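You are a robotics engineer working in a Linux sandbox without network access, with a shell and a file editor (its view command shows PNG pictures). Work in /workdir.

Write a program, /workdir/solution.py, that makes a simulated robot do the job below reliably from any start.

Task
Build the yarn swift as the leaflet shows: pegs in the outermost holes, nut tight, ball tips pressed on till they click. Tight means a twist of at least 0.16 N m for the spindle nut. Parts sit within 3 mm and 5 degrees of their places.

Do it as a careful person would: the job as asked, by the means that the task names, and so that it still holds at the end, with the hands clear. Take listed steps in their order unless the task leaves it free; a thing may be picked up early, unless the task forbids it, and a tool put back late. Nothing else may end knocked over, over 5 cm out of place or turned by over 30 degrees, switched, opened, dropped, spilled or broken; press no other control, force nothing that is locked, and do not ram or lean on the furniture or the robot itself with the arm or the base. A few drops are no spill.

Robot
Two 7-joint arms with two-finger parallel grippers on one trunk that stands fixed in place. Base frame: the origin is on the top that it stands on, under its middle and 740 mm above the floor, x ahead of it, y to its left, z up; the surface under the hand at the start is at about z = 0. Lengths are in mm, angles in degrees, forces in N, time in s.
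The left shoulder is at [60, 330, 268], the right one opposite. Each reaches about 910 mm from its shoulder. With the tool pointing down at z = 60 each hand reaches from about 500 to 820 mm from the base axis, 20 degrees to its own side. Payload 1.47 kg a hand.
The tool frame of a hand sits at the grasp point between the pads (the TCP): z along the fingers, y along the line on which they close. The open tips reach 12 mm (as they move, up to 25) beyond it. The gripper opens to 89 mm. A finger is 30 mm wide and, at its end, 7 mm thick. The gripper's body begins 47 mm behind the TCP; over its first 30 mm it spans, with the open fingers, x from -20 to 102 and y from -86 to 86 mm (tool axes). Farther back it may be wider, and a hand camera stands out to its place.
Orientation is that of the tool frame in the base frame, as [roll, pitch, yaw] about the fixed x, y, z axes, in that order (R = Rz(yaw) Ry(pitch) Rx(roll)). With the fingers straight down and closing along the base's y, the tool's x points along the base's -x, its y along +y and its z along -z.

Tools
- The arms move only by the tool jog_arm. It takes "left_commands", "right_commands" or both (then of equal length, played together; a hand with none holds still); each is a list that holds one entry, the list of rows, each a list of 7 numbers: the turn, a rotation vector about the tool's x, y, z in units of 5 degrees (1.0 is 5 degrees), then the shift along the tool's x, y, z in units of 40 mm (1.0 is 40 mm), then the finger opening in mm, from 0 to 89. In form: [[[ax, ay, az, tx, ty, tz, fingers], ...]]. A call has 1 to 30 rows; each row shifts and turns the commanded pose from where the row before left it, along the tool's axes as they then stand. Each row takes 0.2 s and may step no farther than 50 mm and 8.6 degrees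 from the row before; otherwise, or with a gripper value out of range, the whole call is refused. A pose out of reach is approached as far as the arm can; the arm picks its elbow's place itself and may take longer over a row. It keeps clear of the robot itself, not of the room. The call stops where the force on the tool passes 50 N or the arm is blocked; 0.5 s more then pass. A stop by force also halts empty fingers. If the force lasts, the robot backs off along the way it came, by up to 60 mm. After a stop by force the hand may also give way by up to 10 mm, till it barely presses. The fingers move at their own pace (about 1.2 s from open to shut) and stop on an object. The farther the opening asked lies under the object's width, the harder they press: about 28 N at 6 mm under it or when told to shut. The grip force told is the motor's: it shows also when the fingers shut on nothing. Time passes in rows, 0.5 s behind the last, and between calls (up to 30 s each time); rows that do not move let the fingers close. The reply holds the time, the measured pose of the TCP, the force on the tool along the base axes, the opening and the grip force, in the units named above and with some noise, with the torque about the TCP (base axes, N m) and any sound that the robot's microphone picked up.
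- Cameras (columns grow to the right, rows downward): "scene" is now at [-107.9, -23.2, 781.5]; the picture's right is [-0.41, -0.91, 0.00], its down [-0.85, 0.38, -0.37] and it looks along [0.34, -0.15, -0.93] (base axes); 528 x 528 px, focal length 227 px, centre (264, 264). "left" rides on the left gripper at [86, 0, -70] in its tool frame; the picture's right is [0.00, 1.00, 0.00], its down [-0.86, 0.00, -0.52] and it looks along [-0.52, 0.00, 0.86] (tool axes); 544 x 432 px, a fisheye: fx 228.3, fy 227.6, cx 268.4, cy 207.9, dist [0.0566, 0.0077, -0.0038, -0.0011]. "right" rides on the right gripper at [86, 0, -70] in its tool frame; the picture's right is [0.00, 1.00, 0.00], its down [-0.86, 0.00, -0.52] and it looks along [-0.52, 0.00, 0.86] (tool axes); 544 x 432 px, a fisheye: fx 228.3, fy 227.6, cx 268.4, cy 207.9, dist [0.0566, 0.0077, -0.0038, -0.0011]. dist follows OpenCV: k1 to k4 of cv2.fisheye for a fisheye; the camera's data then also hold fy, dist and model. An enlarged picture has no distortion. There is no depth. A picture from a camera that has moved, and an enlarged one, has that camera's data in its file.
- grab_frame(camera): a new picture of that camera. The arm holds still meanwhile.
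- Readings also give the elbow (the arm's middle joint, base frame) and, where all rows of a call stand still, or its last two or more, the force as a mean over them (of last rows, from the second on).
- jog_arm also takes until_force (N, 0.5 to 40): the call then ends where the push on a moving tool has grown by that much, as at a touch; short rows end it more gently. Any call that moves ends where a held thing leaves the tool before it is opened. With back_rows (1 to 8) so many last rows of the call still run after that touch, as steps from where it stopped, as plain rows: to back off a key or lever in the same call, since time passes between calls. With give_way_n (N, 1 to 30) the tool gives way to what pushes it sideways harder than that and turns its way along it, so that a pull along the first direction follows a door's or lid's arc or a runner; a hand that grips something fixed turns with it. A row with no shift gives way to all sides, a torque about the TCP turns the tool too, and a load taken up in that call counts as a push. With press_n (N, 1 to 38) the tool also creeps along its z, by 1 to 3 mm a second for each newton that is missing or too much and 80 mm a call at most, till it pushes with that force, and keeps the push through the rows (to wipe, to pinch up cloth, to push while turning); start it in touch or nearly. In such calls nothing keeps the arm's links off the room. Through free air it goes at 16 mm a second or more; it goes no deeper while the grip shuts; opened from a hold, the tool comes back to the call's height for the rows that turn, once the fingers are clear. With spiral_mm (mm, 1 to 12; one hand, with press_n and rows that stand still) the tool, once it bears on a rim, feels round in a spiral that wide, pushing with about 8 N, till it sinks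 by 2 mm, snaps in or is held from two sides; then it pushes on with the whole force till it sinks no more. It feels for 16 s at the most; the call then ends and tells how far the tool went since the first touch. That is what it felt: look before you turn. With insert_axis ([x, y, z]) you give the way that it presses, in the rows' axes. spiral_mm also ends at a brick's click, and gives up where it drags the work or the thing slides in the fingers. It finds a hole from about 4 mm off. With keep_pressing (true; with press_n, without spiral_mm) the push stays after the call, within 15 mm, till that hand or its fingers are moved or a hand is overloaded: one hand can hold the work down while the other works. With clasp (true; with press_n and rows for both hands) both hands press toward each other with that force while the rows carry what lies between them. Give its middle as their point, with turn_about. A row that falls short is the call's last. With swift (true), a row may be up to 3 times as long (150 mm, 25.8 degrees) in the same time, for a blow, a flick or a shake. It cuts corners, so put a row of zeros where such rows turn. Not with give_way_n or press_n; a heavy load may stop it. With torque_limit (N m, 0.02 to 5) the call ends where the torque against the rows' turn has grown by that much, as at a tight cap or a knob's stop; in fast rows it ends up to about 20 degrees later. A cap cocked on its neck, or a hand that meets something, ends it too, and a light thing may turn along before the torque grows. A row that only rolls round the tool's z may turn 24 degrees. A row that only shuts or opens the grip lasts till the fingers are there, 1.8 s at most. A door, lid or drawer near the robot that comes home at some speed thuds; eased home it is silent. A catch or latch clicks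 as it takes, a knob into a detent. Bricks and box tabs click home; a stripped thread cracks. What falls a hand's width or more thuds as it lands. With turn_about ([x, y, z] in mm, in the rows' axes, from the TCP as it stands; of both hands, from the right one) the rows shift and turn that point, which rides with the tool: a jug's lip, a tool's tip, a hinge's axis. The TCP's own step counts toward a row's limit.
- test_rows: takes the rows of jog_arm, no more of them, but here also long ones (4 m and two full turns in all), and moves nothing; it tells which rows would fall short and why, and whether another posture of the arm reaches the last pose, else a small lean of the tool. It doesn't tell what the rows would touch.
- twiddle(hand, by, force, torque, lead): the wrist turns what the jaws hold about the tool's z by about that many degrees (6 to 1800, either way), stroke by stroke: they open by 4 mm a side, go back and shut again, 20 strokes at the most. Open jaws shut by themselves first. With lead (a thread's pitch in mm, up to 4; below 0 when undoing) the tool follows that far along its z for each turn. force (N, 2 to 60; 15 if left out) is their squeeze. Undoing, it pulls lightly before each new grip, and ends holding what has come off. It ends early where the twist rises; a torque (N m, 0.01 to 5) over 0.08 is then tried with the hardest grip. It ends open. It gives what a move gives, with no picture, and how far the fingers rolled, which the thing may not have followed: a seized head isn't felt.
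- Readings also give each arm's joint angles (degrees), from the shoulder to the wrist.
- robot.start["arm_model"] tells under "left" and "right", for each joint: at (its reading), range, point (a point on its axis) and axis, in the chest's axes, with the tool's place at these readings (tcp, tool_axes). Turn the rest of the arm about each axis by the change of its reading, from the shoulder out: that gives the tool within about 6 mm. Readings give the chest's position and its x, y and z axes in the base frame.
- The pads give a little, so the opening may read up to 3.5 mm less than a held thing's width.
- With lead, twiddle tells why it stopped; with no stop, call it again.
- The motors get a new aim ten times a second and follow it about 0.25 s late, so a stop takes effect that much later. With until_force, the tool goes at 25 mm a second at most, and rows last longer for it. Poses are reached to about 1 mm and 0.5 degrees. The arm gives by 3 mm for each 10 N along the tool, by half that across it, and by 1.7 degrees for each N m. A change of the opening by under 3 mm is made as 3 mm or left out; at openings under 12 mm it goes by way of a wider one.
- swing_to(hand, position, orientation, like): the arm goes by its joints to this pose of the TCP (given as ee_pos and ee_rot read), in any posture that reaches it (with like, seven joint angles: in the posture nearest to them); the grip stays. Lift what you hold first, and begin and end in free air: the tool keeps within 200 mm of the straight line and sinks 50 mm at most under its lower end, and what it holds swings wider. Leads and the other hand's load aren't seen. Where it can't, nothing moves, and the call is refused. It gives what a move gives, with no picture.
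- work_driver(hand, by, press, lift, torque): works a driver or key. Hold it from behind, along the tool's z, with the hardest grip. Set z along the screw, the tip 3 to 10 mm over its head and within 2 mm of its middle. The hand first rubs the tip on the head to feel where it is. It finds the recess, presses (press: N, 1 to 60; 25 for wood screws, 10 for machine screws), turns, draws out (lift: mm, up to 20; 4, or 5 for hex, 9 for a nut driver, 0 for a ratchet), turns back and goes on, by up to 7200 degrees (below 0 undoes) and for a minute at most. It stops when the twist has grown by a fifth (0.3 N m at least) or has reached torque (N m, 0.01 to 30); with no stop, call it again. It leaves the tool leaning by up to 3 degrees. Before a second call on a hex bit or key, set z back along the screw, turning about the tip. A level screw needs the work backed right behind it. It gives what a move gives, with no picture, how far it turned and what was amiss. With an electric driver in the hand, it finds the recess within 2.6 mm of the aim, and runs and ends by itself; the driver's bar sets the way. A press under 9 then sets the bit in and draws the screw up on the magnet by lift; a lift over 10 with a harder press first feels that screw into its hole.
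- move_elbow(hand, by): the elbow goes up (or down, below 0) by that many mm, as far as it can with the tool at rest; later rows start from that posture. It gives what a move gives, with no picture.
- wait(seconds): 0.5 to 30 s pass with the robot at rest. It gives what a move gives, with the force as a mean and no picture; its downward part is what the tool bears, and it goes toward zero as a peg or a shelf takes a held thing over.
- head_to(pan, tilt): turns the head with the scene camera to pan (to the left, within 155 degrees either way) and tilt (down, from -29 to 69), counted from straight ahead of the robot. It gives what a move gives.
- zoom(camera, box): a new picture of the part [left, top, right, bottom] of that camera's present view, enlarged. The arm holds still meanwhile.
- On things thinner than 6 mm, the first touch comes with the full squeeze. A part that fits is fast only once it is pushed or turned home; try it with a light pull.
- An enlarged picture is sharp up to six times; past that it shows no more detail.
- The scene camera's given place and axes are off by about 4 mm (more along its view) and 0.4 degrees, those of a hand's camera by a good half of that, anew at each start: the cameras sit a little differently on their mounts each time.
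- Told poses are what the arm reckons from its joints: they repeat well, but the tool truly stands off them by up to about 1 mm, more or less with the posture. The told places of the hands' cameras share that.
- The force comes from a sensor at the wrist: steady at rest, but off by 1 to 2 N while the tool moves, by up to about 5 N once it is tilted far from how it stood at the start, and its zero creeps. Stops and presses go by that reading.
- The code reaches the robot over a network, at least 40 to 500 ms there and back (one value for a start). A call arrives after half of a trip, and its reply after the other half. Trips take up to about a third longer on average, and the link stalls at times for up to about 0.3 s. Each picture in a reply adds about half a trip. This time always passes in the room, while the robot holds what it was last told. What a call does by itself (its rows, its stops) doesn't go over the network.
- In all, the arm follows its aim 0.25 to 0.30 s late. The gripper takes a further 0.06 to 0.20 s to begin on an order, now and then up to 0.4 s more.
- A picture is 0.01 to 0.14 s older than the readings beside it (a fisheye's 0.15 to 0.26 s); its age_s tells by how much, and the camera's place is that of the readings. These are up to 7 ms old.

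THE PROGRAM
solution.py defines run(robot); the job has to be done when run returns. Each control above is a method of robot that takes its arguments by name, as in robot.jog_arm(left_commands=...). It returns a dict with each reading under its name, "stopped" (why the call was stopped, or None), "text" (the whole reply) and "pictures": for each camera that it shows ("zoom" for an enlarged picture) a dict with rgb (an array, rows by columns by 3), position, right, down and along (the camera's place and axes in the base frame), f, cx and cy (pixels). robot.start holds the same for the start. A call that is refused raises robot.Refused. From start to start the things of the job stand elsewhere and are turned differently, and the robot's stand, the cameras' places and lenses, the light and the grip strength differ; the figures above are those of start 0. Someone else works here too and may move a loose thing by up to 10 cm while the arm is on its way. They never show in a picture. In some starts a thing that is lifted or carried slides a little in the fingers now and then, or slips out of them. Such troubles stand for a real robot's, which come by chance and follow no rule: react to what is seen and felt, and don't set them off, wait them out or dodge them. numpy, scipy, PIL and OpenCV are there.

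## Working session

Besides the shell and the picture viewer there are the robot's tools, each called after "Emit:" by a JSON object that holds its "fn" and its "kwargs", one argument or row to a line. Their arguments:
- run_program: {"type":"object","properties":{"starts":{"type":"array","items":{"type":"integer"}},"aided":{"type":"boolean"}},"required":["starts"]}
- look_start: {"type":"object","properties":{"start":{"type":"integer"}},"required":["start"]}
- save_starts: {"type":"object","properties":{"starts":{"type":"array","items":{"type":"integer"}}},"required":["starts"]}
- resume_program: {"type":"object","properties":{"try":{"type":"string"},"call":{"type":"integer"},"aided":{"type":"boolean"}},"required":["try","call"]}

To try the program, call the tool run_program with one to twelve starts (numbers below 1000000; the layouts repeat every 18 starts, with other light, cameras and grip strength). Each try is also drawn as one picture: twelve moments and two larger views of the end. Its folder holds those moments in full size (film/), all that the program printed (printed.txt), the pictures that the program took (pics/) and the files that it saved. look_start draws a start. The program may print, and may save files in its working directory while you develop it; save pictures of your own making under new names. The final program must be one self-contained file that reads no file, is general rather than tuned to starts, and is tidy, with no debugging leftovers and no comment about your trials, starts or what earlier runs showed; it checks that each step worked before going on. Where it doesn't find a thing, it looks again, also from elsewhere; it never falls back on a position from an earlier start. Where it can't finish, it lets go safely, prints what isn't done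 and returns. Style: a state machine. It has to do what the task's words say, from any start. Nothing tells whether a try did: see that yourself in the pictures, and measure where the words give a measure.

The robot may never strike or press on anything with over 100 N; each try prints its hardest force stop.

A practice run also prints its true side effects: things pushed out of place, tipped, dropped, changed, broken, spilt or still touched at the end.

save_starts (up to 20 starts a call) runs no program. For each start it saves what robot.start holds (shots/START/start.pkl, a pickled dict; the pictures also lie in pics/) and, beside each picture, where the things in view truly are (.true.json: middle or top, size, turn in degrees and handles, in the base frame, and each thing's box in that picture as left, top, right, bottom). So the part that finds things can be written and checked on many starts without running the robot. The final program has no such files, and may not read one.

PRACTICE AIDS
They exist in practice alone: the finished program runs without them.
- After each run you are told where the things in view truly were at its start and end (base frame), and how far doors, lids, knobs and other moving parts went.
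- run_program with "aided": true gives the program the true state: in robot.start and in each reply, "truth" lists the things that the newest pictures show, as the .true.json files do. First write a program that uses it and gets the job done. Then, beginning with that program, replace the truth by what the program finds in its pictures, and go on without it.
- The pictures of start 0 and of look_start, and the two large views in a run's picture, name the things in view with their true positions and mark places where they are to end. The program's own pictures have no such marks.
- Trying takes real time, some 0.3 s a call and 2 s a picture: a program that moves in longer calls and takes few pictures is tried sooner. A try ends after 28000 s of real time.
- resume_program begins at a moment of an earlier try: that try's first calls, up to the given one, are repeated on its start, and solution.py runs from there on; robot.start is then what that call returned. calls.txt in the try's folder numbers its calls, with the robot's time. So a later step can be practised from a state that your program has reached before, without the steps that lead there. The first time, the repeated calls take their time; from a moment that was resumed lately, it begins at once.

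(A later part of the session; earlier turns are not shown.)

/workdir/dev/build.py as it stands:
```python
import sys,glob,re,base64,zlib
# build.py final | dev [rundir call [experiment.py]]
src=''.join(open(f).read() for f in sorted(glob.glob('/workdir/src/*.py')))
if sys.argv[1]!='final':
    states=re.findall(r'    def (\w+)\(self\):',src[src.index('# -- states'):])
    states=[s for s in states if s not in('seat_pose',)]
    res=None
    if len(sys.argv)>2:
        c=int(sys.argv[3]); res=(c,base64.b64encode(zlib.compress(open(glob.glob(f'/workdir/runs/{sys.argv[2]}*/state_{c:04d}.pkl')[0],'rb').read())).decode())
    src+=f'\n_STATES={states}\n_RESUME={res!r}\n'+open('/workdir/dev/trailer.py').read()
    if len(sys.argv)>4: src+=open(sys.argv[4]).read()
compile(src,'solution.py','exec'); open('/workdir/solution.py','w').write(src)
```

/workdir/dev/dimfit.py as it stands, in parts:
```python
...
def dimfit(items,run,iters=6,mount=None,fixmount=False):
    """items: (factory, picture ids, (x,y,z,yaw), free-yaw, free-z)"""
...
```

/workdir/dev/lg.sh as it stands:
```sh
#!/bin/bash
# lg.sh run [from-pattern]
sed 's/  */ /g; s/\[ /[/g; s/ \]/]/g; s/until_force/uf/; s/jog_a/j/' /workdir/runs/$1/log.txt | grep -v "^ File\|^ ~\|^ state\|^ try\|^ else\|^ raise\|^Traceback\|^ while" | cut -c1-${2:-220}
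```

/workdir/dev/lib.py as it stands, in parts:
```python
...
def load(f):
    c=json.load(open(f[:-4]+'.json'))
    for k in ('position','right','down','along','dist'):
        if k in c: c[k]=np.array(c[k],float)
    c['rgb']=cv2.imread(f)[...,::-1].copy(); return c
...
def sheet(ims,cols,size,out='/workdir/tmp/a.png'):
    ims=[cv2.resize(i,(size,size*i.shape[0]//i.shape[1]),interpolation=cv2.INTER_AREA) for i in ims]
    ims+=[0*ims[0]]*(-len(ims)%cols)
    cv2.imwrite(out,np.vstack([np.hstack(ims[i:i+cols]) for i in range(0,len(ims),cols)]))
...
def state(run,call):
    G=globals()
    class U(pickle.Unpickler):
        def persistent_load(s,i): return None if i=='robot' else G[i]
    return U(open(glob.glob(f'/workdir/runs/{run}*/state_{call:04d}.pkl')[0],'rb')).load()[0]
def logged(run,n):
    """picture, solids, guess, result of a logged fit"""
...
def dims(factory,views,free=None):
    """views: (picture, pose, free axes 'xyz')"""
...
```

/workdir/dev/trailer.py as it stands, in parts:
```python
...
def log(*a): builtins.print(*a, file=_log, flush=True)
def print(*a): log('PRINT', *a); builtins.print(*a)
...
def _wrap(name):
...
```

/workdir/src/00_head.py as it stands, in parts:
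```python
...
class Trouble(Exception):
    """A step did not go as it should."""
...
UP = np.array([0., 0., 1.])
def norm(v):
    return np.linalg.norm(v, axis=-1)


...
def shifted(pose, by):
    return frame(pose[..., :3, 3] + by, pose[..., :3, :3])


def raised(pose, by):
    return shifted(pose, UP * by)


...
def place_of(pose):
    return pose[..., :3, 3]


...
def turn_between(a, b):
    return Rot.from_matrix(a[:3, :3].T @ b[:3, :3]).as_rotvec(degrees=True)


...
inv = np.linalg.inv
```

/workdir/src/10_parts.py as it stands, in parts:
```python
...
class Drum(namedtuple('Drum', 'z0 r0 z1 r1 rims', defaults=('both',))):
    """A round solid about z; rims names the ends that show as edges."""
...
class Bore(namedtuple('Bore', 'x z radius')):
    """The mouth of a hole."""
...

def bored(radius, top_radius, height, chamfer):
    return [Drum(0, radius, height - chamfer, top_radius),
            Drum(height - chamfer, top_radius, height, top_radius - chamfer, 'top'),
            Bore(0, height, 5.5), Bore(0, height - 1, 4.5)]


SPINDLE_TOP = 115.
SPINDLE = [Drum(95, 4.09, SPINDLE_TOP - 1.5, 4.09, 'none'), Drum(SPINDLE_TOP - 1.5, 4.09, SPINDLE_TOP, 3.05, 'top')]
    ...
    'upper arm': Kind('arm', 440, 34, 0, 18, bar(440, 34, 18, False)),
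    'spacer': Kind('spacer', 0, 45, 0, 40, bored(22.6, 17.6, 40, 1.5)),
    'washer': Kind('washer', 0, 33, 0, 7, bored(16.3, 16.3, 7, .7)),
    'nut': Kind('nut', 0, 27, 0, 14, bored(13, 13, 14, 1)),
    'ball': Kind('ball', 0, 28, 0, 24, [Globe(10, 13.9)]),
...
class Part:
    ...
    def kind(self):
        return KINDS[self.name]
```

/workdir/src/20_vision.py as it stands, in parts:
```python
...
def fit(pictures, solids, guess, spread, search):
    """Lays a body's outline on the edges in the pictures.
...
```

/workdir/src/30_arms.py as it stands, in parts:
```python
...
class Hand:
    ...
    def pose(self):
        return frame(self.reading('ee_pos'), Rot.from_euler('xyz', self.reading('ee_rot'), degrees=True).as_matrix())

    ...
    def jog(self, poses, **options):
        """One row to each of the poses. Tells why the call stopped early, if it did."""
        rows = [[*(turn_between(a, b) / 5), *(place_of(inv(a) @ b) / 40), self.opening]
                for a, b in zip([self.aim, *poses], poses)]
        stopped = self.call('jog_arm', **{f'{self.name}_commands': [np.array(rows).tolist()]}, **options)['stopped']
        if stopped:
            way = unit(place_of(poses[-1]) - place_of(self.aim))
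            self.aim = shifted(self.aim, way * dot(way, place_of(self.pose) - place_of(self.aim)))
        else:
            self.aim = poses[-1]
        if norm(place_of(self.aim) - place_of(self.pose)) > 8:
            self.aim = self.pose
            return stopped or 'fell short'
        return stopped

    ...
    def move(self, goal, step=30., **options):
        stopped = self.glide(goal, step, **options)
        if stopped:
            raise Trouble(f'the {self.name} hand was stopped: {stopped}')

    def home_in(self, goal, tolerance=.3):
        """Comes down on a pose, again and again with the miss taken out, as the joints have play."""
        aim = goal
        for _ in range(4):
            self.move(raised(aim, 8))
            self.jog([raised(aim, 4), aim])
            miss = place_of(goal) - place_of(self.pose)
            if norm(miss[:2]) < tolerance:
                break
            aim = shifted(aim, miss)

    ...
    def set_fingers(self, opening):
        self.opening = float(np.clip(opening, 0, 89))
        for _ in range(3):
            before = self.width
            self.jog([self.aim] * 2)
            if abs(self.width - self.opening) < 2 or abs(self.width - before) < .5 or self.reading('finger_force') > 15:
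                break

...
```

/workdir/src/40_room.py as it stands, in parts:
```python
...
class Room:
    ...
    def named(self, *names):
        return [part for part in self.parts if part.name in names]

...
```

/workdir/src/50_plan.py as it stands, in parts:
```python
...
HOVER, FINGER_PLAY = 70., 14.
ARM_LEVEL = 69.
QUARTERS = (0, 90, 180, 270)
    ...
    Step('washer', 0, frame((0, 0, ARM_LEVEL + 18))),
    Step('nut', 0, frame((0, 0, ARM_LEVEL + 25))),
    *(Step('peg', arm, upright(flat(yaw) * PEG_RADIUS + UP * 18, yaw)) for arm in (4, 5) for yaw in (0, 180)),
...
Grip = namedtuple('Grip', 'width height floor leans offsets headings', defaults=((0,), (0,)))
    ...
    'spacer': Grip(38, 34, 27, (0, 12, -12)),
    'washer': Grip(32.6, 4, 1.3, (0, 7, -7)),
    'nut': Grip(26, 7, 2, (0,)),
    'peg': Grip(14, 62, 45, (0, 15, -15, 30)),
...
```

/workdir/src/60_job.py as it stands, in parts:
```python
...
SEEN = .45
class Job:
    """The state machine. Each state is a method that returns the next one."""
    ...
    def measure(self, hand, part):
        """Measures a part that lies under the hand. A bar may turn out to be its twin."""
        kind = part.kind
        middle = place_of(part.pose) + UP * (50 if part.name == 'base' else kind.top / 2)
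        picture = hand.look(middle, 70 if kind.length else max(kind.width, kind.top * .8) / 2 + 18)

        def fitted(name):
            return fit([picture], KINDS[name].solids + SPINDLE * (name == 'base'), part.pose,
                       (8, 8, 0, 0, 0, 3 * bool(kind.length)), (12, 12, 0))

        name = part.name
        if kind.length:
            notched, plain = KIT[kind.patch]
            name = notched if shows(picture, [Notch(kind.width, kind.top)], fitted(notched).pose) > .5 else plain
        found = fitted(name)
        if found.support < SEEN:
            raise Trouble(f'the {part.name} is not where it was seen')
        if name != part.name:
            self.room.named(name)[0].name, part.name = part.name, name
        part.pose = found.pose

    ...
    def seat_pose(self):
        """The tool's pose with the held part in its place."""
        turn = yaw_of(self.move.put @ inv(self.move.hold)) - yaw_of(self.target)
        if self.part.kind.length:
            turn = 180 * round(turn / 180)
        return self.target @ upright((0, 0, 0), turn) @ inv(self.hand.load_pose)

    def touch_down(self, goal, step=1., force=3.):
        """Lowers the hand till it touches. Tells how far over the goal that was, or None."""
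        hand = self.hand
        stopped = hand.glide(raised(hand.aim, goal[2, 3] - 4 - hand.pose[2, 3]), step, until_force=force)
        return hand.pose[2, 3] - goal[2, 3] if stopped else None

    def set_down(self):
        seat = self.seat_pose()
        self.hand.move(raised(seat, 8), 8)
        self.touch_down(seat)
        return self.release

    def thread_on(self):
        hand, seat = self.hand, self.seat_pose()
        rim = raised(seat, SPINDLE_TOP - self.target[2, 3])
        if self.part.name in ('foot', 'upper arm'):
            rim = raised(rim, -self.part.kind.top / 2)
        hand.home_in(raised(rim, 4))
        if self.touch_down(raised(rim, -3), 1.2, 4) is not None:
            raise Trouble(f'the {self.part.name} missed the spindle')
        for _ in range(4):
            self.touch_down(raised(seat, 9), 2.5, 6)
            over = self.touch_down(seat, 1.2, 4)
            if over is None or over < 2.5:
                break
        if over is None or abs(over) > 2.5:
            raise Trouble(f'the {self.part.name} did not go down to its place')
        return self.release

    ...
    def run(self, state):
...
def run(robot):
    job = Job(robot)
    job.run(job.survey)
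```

View /workdir/tmp/a.png

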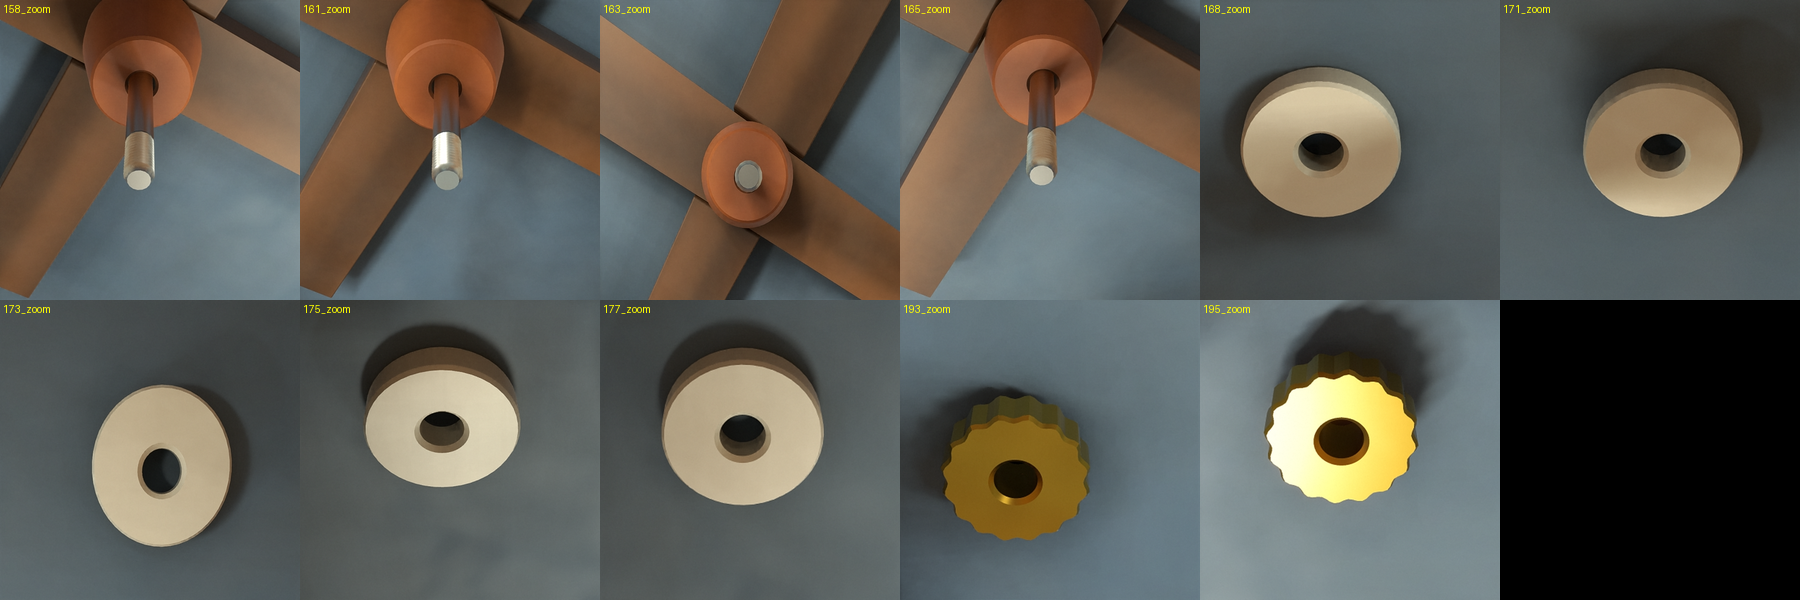

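```bash
cd /workdir && python3 - <<'EOF'
exec(open('/workdir/dev/lib.py').read()); exec(open('dev/dimfit.py').read())
def washer(r=16.1,rf=15.4,rh=5.45): return [Drum(0,r,7,r,'top'),Drum(7,r,8,rf,'top'),Bore(0,8,rh),Bore(0,7,rh-1)]
def spacer(rf=16.3,h=38,rh=5.5): return [Drum(22,22.4,22+h-1,rf+1,'none'),Drum(22+h-1,rf+1,22+h,rf,'top'),Bore(0,22+h,rh)][1:]+[Drum(114,4,115,3.05,'top')]
def nut(r=13,h=12,rh=5,ch=1): return [Drum(0,r,h,r),Bore(0,h,rh),Bore(0,h-ch,rh-ch)]
j=state('015',103); n=place_of(j.room.named('nut')[0].pose); m=j.worker.mount; m6=np.r_[place_of(m),turn_between(np.eye(4),m)]; print(m6)
ims=dimfit([(washer,[168,171,173,175,177],(257.5,-682,0,0),''),(spacer,[158,161,163,165],(280.5,-225,0,0),''),(nut,[193,195],(*n,0),'')],'016',mount=m6)
sheet(ims[3:4]+ims[5:6]+ims[9:],4,450)
EOF
```

```text
[ 1.99  0.94 -0.98  0.09  0.12  0.09]
mount [ 2.39  0.75 -1.1   0.06 -0.04  0.14]
washer {'r': 16.05, 'rf': 15.63, 'rh': 5.43} [ 258.05 -682.02   -0.     -0.  ]
    168 [-0.06  0.04  0.  ] 0.9    171 [-0.05 -0.17  0.  ] 0.96    173 [-0.03  0.08  0.  ] 0.95    175 [ 0.11 -0.1   0.  ] 0.98    177 [0.02 0.01 0.  ] 0.96
spacer {'rf': 16.33, 'h': 41.0, 'rh': 5.6} [ 281.3  -225.03    0.      0.  ]
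    158 [ 0.03 -0.21  0.  ] 0.85    161 [-0.12 -0.14  0.  ] 0.77    163 [0.14 0.02 0.  ] 0.88    165 [-0.13  0.13  0.  ] 0.92
nut {'r': 14.14, 'h': 14.7, 'rh': 5.3, 'ch': 0.94} [  16.32 -561.71    0.      0.  ]
    193 [0.07 0.03 0.  ] 0.76    195 [0.01 0.   0.  ] 0.8
```

View /workdir/tmp/a.png

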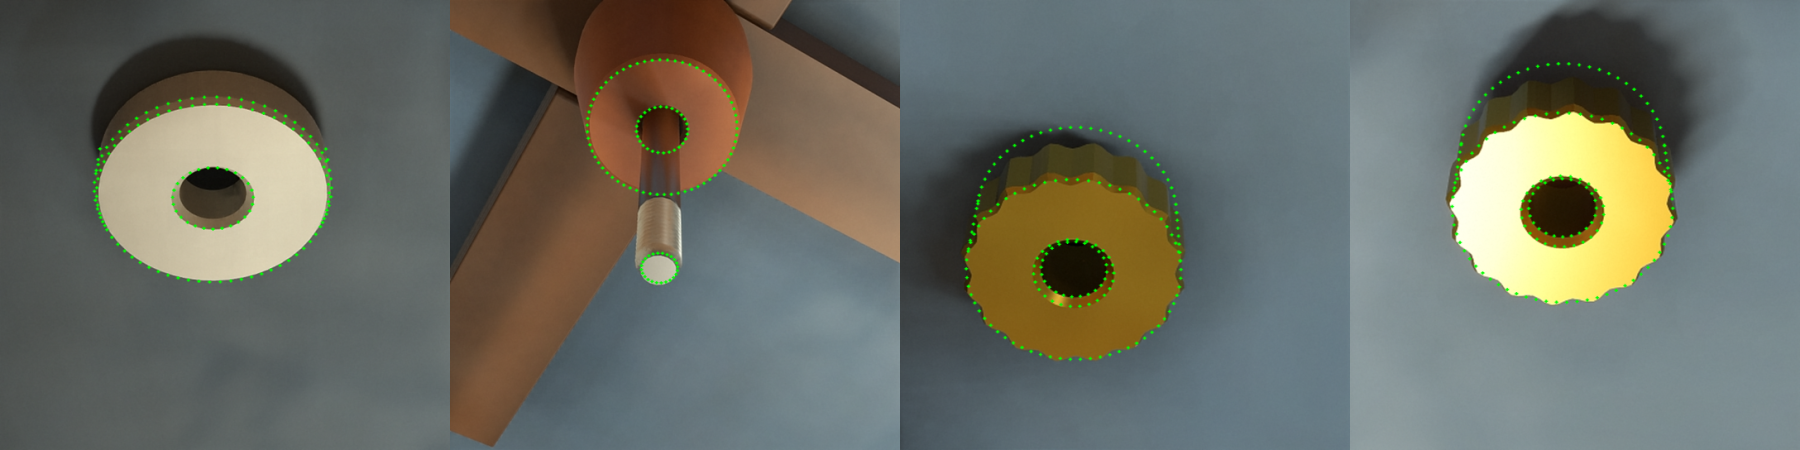

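```bash
cd /workdir && python3 - <<'EOF'
exec(open('/workdir/dev/lib.py').read())
def spacer(rb=22.4,rm=21.5,rf=16.3): return [Drum(0,rb,12,rm,'bottom'),Drum(12,rm,39,rf+.9,'none'),Drum(39,rf+.9,40,rf,'top'),Bore(0,40,5.5),Bore(0,39,4.5)]
V=lambda n,ax:(logged('015',n)[0],logged('015',n)[2],ax)
ims=dims(spacer,[V(1,'xy'),V(2,'xy'),V(4,'xy')])
EOF
python3 - <<'EOF'
import os; os.chdir('/workdir')
s=open('src/10_parts.py').read()
a=s.index("def bored("); b=s.index("SPINDLE_TOP = ")
s=s[:a]+'''def bored(height, side, face, hole):
    """The top of a turned part: its chamfer and its countersunk hole."""
    return [Drum(height - 1, side, height, face, 'top'), Bore(0, height, hole + 1), Bore(0, height - 1, hole)]


'''+s[b:]
s=s.replace("bored(22.6, 17.6, 40, 1.5)),","[Drum(0, 22.4, 12, 22, 'bottom'), Drum(12, 22, 39, 17.2, 'none')]\n                   + bored(40, 17.2, 16.3, 4.5)),")
s=s.replace("0, 33, 0, 7, bored(16.3, 16.3, 7, .7))","0, 32, 0, 8, [Drum(0, 16, 7, 16)] + bored(8, 16, 15.55, 4.45))")
s=s.replace("0, 27, 0, 14, bored(13, 13, 14, 1))","0, 29, 0, 14, bored(14, 14.5, 14.1, 4.3))")
open('src/10_parts.py','w').write(s)
s=open('src/50_plan.py').read()
s=s.replace("ARM_LEVEL = 69.","ARM_LEVEL = 70.").replace("ARM_LEVEL + 25","ARM_LEVEL + 26").replace("Grip(32.6, 4, 1.3","Grip(32, 4, 1").replace("Grip(26, 7, 2,","Grip(28.5, 7, 2,")
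open('src/50_plan.py','w').write(s)
s=open('src/30_arms.py').read()
s=s.replace('''        if stopped:
            way =''','''        if 'press_n' in options:
            self.aim = self.pose
        elif stopped:
            way =''')
s=s.replace("def home_in(self, goal, tolerance=.3):","def home_in(self, goal, tolerance=.35):").replace("for _ in range(4):\n            self.move(raised(aim, 8))","for _ in range(3):\n            self.move(raised(aim, 8))").replace("aim = shifted(aim, miss)","aim = shifted(aim, .7 * miss)")
open('src/30_arms.py','w').write(s)
s=open('src/60_job.py').read()
s=s.replace('''        if found.support < SEEN:
            raise Trouble(f'the {hand.load.name} is not''','''        if abs(place_of(inv(pose) @ found.pose)[2]) < 1.6 and norm(turn_between(pose, found.pose)) < (1 if kind.length else 2.5):
            found = fit([picture], kind.solids, pose, (3, .4, 0, 0, 0, 0), (5, 0, 0))
        if found.support < SEEN:
            raise Trouble(f'the {hand.load.name} is not''')
s=s.replace('''    def set_down(self):''','''    def enter(self, rim, depth):
        """Leads the held part in by depth from the tool pose at which it meets the rim."""
        hand = self.hand
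        hand.home_in(raised(rim, 4))
        if self.touch_down(raised(rim, 4 - depth), 1., 8) is not None:
            hand.jog([hand.aim] * 2, press_n=8, spiral_mm=3, insert_axis=(-UP @ hand.aim[:3, :3]).tolist())
        if hand.pose[2, 3] > rim[2, 3] - depth + 2:
            raise Trouble(f'the {self.part.name} did not go in')

    def set_down(self):''')
s=s.replace('''        hand.home_in(raised(rim, 4))
        if self.touch_down(raised(rim, -3), 1.2, 4) is not None:
            raise Trouble(f'the {self.part.name} missed the spindle')
''','''        self.enter(rim, 6)
''')
s=s.replace("            self.touch_down(raised(seat, 9), 2.5, 6)\n","            if hand.pose[2, 3] > seat[2, 3] + 8:\n                self.touch_down(raised(seat, 9), 2.5, 6)\n")
open('src/60_job.py','w').write(s)
EOF
cat > tmp/e.py <<'EOF'

def experiment(job, name):
    def screw_on(s):
        hand, seat = s.hand, s.seat_pose(); rim = raised(seat, SPINDLE_TOP - s.target[2, 3])
        hand.home_in(raised(rim, 4)); log('over', s.touch_down(raised(rim, -4), .6, 4), 'rim', place_of(rim))
        return s.plug_in
    Job.screw_on = screw_on; _wrap('screw_on'); Job.plug_in = lambda s: None; _wrap('plug_in')
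    job.run(getattr(job, name))
EOF
python3 dev/build.py dev 015_start16 103 tmp/e.py
```

```text
spacer {'rb': 21.86, 'rm': 21.97, 'rf': 16.16}
   [ 352.75 -633.91    0.  ] [ 1.54 -2.66  0.  ] free [ 0.03 -0.1   0.22] 0.96
   [ 279.24 -225.17  176.3 ] [-0.17 -0.39  0.  ] free [-0.38 -0.01 -0.44] 0.99
   [ 280.93 -225.21   22.  ] [0.69 0.15 0.  ] free [-0.05  0.   -0.15] 0.77
```

Emit:
{"fn": "resume_program", "kwargs": {
  "try": "015_start16",
  "call": 103
}}

```text
start 16: the program ran to its end; ended at 268 s after 43 calls; force stops 0; side effects: sw arm0 is still touched; picture: runs/017_start16/film.png
truly, at the start (base frame, mm): 
truly, at the end (base frame, mm): 
the lower arm did not go down to its place
```

```bash
cd /workdir && dev/lg.sh 017_start16 150 | tail -60; ls runs/017_start16 | head -50
```

```text
STATE approach call 103 built 3 washer
 104 194s swing r [384.8 -432. 289.9] [179.9 -0.4 -17.3] F [0.1 0. 0.] T [2 2 0] w 50.0 0.0
 105 196s swing r [255.6 -678.3 95.2] [-179.7 0. -30.] F [0.3 0.2 0.2] T [-3 8 -1] w 50.0 0.0
 106 197s j r 2 [256.4 -678.8 96.3] [-179.9 0. -30.2] F [0. 0.2 -0.2] T [-2 2 1] w 46.1 0.1
 fit 1 fitted sup 0.96 n 215 at [258. -682. 0.] d [1.7 -3.8 0.] [0. 0. 0.]
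STATE pick call 107 built 3 washer
 108 199s j r 1 [258.4 -681.7 71.] [-179.8 0.1 -30.3] F [0. 0.1 -0.2] T [-1 2 2] w 46.1 0.1
 109 201s j r 6 {'uf': 8} [257.9 -682.1 35.7] [-179.8 0.1 -30.2] F [-0.3 0.2 0.3] T [-2 -3 1] w 46.1 0.0
 110 202s j r 1 [257.9 -682.3 38.] [-179.9 0. -30.2] F [0.1 -0.1 -0.1] T [1 2 1] w 46.1 0.1
 111 203s j r 2 [257.9 -682.3 30.5] [-179.8 0. -30.2] F [0.2 -0.3 -0.1] T [6 2 1] w 46.1 0.1
 112 205s j r 3 [258.1 -682. 25.5] [-179.9 0.1 -30.2] F [-0.1 -0.2 -0.2] T [3 -2 2] w 46.1 0.2
 113 206s j r 2 [258.1 -681.9 25.4] [-179.8 0. -30.2] F [0. -0.1 0.1] T [3 1 2] w 31.6 28.0
 114 209s j r 6 [257.8 -681.6 49.2] [-179.9 0. -30.2] F [0.1 -0.3 -0.4] T [5 3 1] w 31.6 28.2
 115 210s j r 4 [258.4 -681.9 95.6] [-179.9 0. -30.2] F [-0.2 0. -0.2] T [1 -2 1] w 31.6 28.1
STATE bring call 115 built 3 washer
 116 212s swing r [384.8 -430.1 290.6] [-179.6 -0.2 12.5] F [0.6 0.4 0.4] T [-6 8 1] w 31.6 27.5
 117 214s swing r [279.7 -225.3 182.8] [179.9 -0.1 54.8] F [0.1 -0.4 -0.1] T [7 1 1] w 31.6 28.2
 fit 2 measure_load sup 0.86 n 139 at [279.1 -226.2 155.8] d [-1. 0. -1.6] [-0. 1. -0.]
 fit 3 measure_load sup 0.87 n 136 at [280. -224.9 157.4] d [0.5 0.1 0.] [0. 0. 0.]
 fit 4 measure_seat sup 0.89 n 42 at [281.3 -224.7 0.] d [-1. 0.7 0.] [0. 0. 0.]
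STATE thread_on call 119 built 3 washer
 120 217s j r 2 [281.2 -225. 152.6] [179.7 0. 54.8] F [-0.1 0. -0.1] T [2 -3 2] w 31.6 27.6
 121 218s j r 2 [281. -225.3 144.] [179.8 0. 54.8] F [-0.2 -0.1 0.4] T [3 -3 2] w 31.6 28.2
 122 221s j r 10 {'uf': 8} [281.3 -225.2 134.7] [179.8 0. 54.8] F [0. -0.2 -0.1] T [4 1 1] w 31.6 27.4
 123 225s j r 17 {'uf': 6} [281. -225.3 91.5] [179.8 0.1 54.8] F [-0.1 -0.2 -0.1] T [3 0 2] w 31.6 28.1
 124 227s j r 7 {'uf': 4} [281.3 -224.8 87.4] [179.8 0. 54.8] F [-0.2 -0.1 0.8] T [3 1 1] w 31.6 27.8 stopped in row 6 (righ
STATE release call 124 built 3 washer
 125 229s j r 2 [281.4 -224.8 87.3] [179.8 0. 54.8] F [-0.1 0. 0.3] T [1 -1 1] w 43.5 0.0
 126 231s j r 6 [280.8 -225.1 165.6] [179.8 0. 54.8] F [-0.1 -0.5 0.1] T [8 0 1] w 43.5 0.0
STATE check call 126 built 4 washer
 fit 5 check sup 0.76 n 214 at [281.4 -224.7 62.3] d [0.1 -0.1 0.3] [0. 0. 0.]
STATE choose call 127 built 4 washer
STATE approach call 127 built 4 lower arm
 128 235s swing r [299.5 90.1 96.2] [179.9 -0.2 0.2] F [0. -0.3 0.] T [6 0 1] w 43.5 0.0
 129 236s j r 2 [299.8 90.2 96.1] [-180. -0.2 0.2] F [0.1 -0.3 0.1] T [5 2 1] w 47.6 0.0
 fit 6 fitted sup 0.78 n 219 at [257.2 87.1 0.] d [1.4 -2.8 0.] [0. 0. 0.3]
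 shows 0.90
 fit 7 fitted sup 0.78 n 219 at [257.2 87.1 0.] d [1.4 -2.8 0.] [0. 0. 0.3]
STATE pick call 130 built 4 lower arm
 131 238s j r 1 [301.9 87.8 71.8] [180. -0.2 0.7] F [-0.1 -0.1 0.] T [2 -1 1] w 47.6 0.0
 132 240s j r 6 {'uf': 8} [301.4 87.5 36.3] [180. -0.2 0.7] F [-0.2 -0.4 0.3] T [6 -1 1] w 47.6 0.0
 133 241s j r 1 [301.3 87.3 38.7] [180. -0.2 0.7] F [0. -0.4 0.2] T [7 1 1] w 47.6 0.1
 134 242s j r 2 [301.7 87.4 30.4] [179.9 -0.2 0.7] F [0. -0.3 0.2] T [5 1 1] w 47.6 0.0
 135 244s j r 2 [301.5 87.6 27.2] [180. -0.2 0.7] F [-0.2 -0.3 0.1] T [6 -2 1] w 47.6 0.1
 136 246s j r 2 [301.4 87.4 27.3] [180. -0.2 0.7] F [0. -0.5 0.2] T [6 9 4] w 34.0 28.5
 137 248s j r 6 [300.8 87.8 51.1] [-179.9 0. 0.7] F [0. -0.4 -1.6] T [6 -7 0] w 34.0 27.6
 138 249s j r 4 [300.8 87.6 97.1] [-179.8 0. 0.7] F [0. -0.2 -1.2] T [5 -6 0] w 34.0 27.5
STATE bring call 138 built 4 lower arm
 139 251s swing r [366.3 -14.4 380.4] [-180. -0.1 35.3] F [0. -0.2 -1.4] T [10 -5 0] w 34.0 27.9
 140 254s swing r [296.8 -183.9 171.2] [180. -0.1 70.1] F [-0.2 -0.3 -1.4] T [12 -3 1] w 34.0 27.4
 fit 8 measure_load sup 0.81 n 147 at [280.5 -227.7 142.6] d [-2.6 0.4 -1.2] [0.1 2.7 0.]
STATE thread_on call 141 built 4 lower arm
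 142 255s j r 1 [297.2 -182.3 157.7] [-180. -2.6 70.] F [-0.7 -0.2 -1.8] T [11 -10 1] w 34.0 27.6
 143 256s j r 2 [297.3 -182. 149.9] [179.9 -2.6 70.] F [0. -0.5 -1.5] T [16 -2 1] w 34.0 27.6
 144 260s j r 11 {'uf': 8} [297.3 -182. 143.5] [-180. -2.2 69.8] F [-0.2 -0.4 -1.5] T [14 -4 1] w 34.0 27.9 stopped in row 11 (rig
 145 266s j r 2 {'press_n': 8, 'spiral_mm': 3, 'insert_axis': [-0.04729715352245916, -0.0009114327303150891, 0.9988804475807156]} [296. -183.3 95.] [-
 146 267s j r 2 {'uf': 4} [296.3 -183.2 97.1] [-179.8 0.4 69.2] F [-0.4 0. -1.3] T [9 -7 1] w 34.0 27.6
TROUBLE the lower arm did not go down to its place
PRINT the lower arm did not go down to its place
STATE recover call 146 built 4 lower arm
calls.txt
film
film.png
fit_001.jpg
fit_002.jpg
fit_003.jpg
fit_004.jpg
fit_005.jpg
fit_006.jpg
fit_007.jpg
fit_008.jpg
fits.pkl
log.txt
pics
printed.txt
solution.py
state_0103.pkl
state_0107.pkl
state_0115.pkl
state_0119.pkl
state_0124.pkl
state_0126.pkl
state_0127.pkl
state_0130.pkl
state_0138.pkl
state_0141.pkl
state_0146.pkl
```

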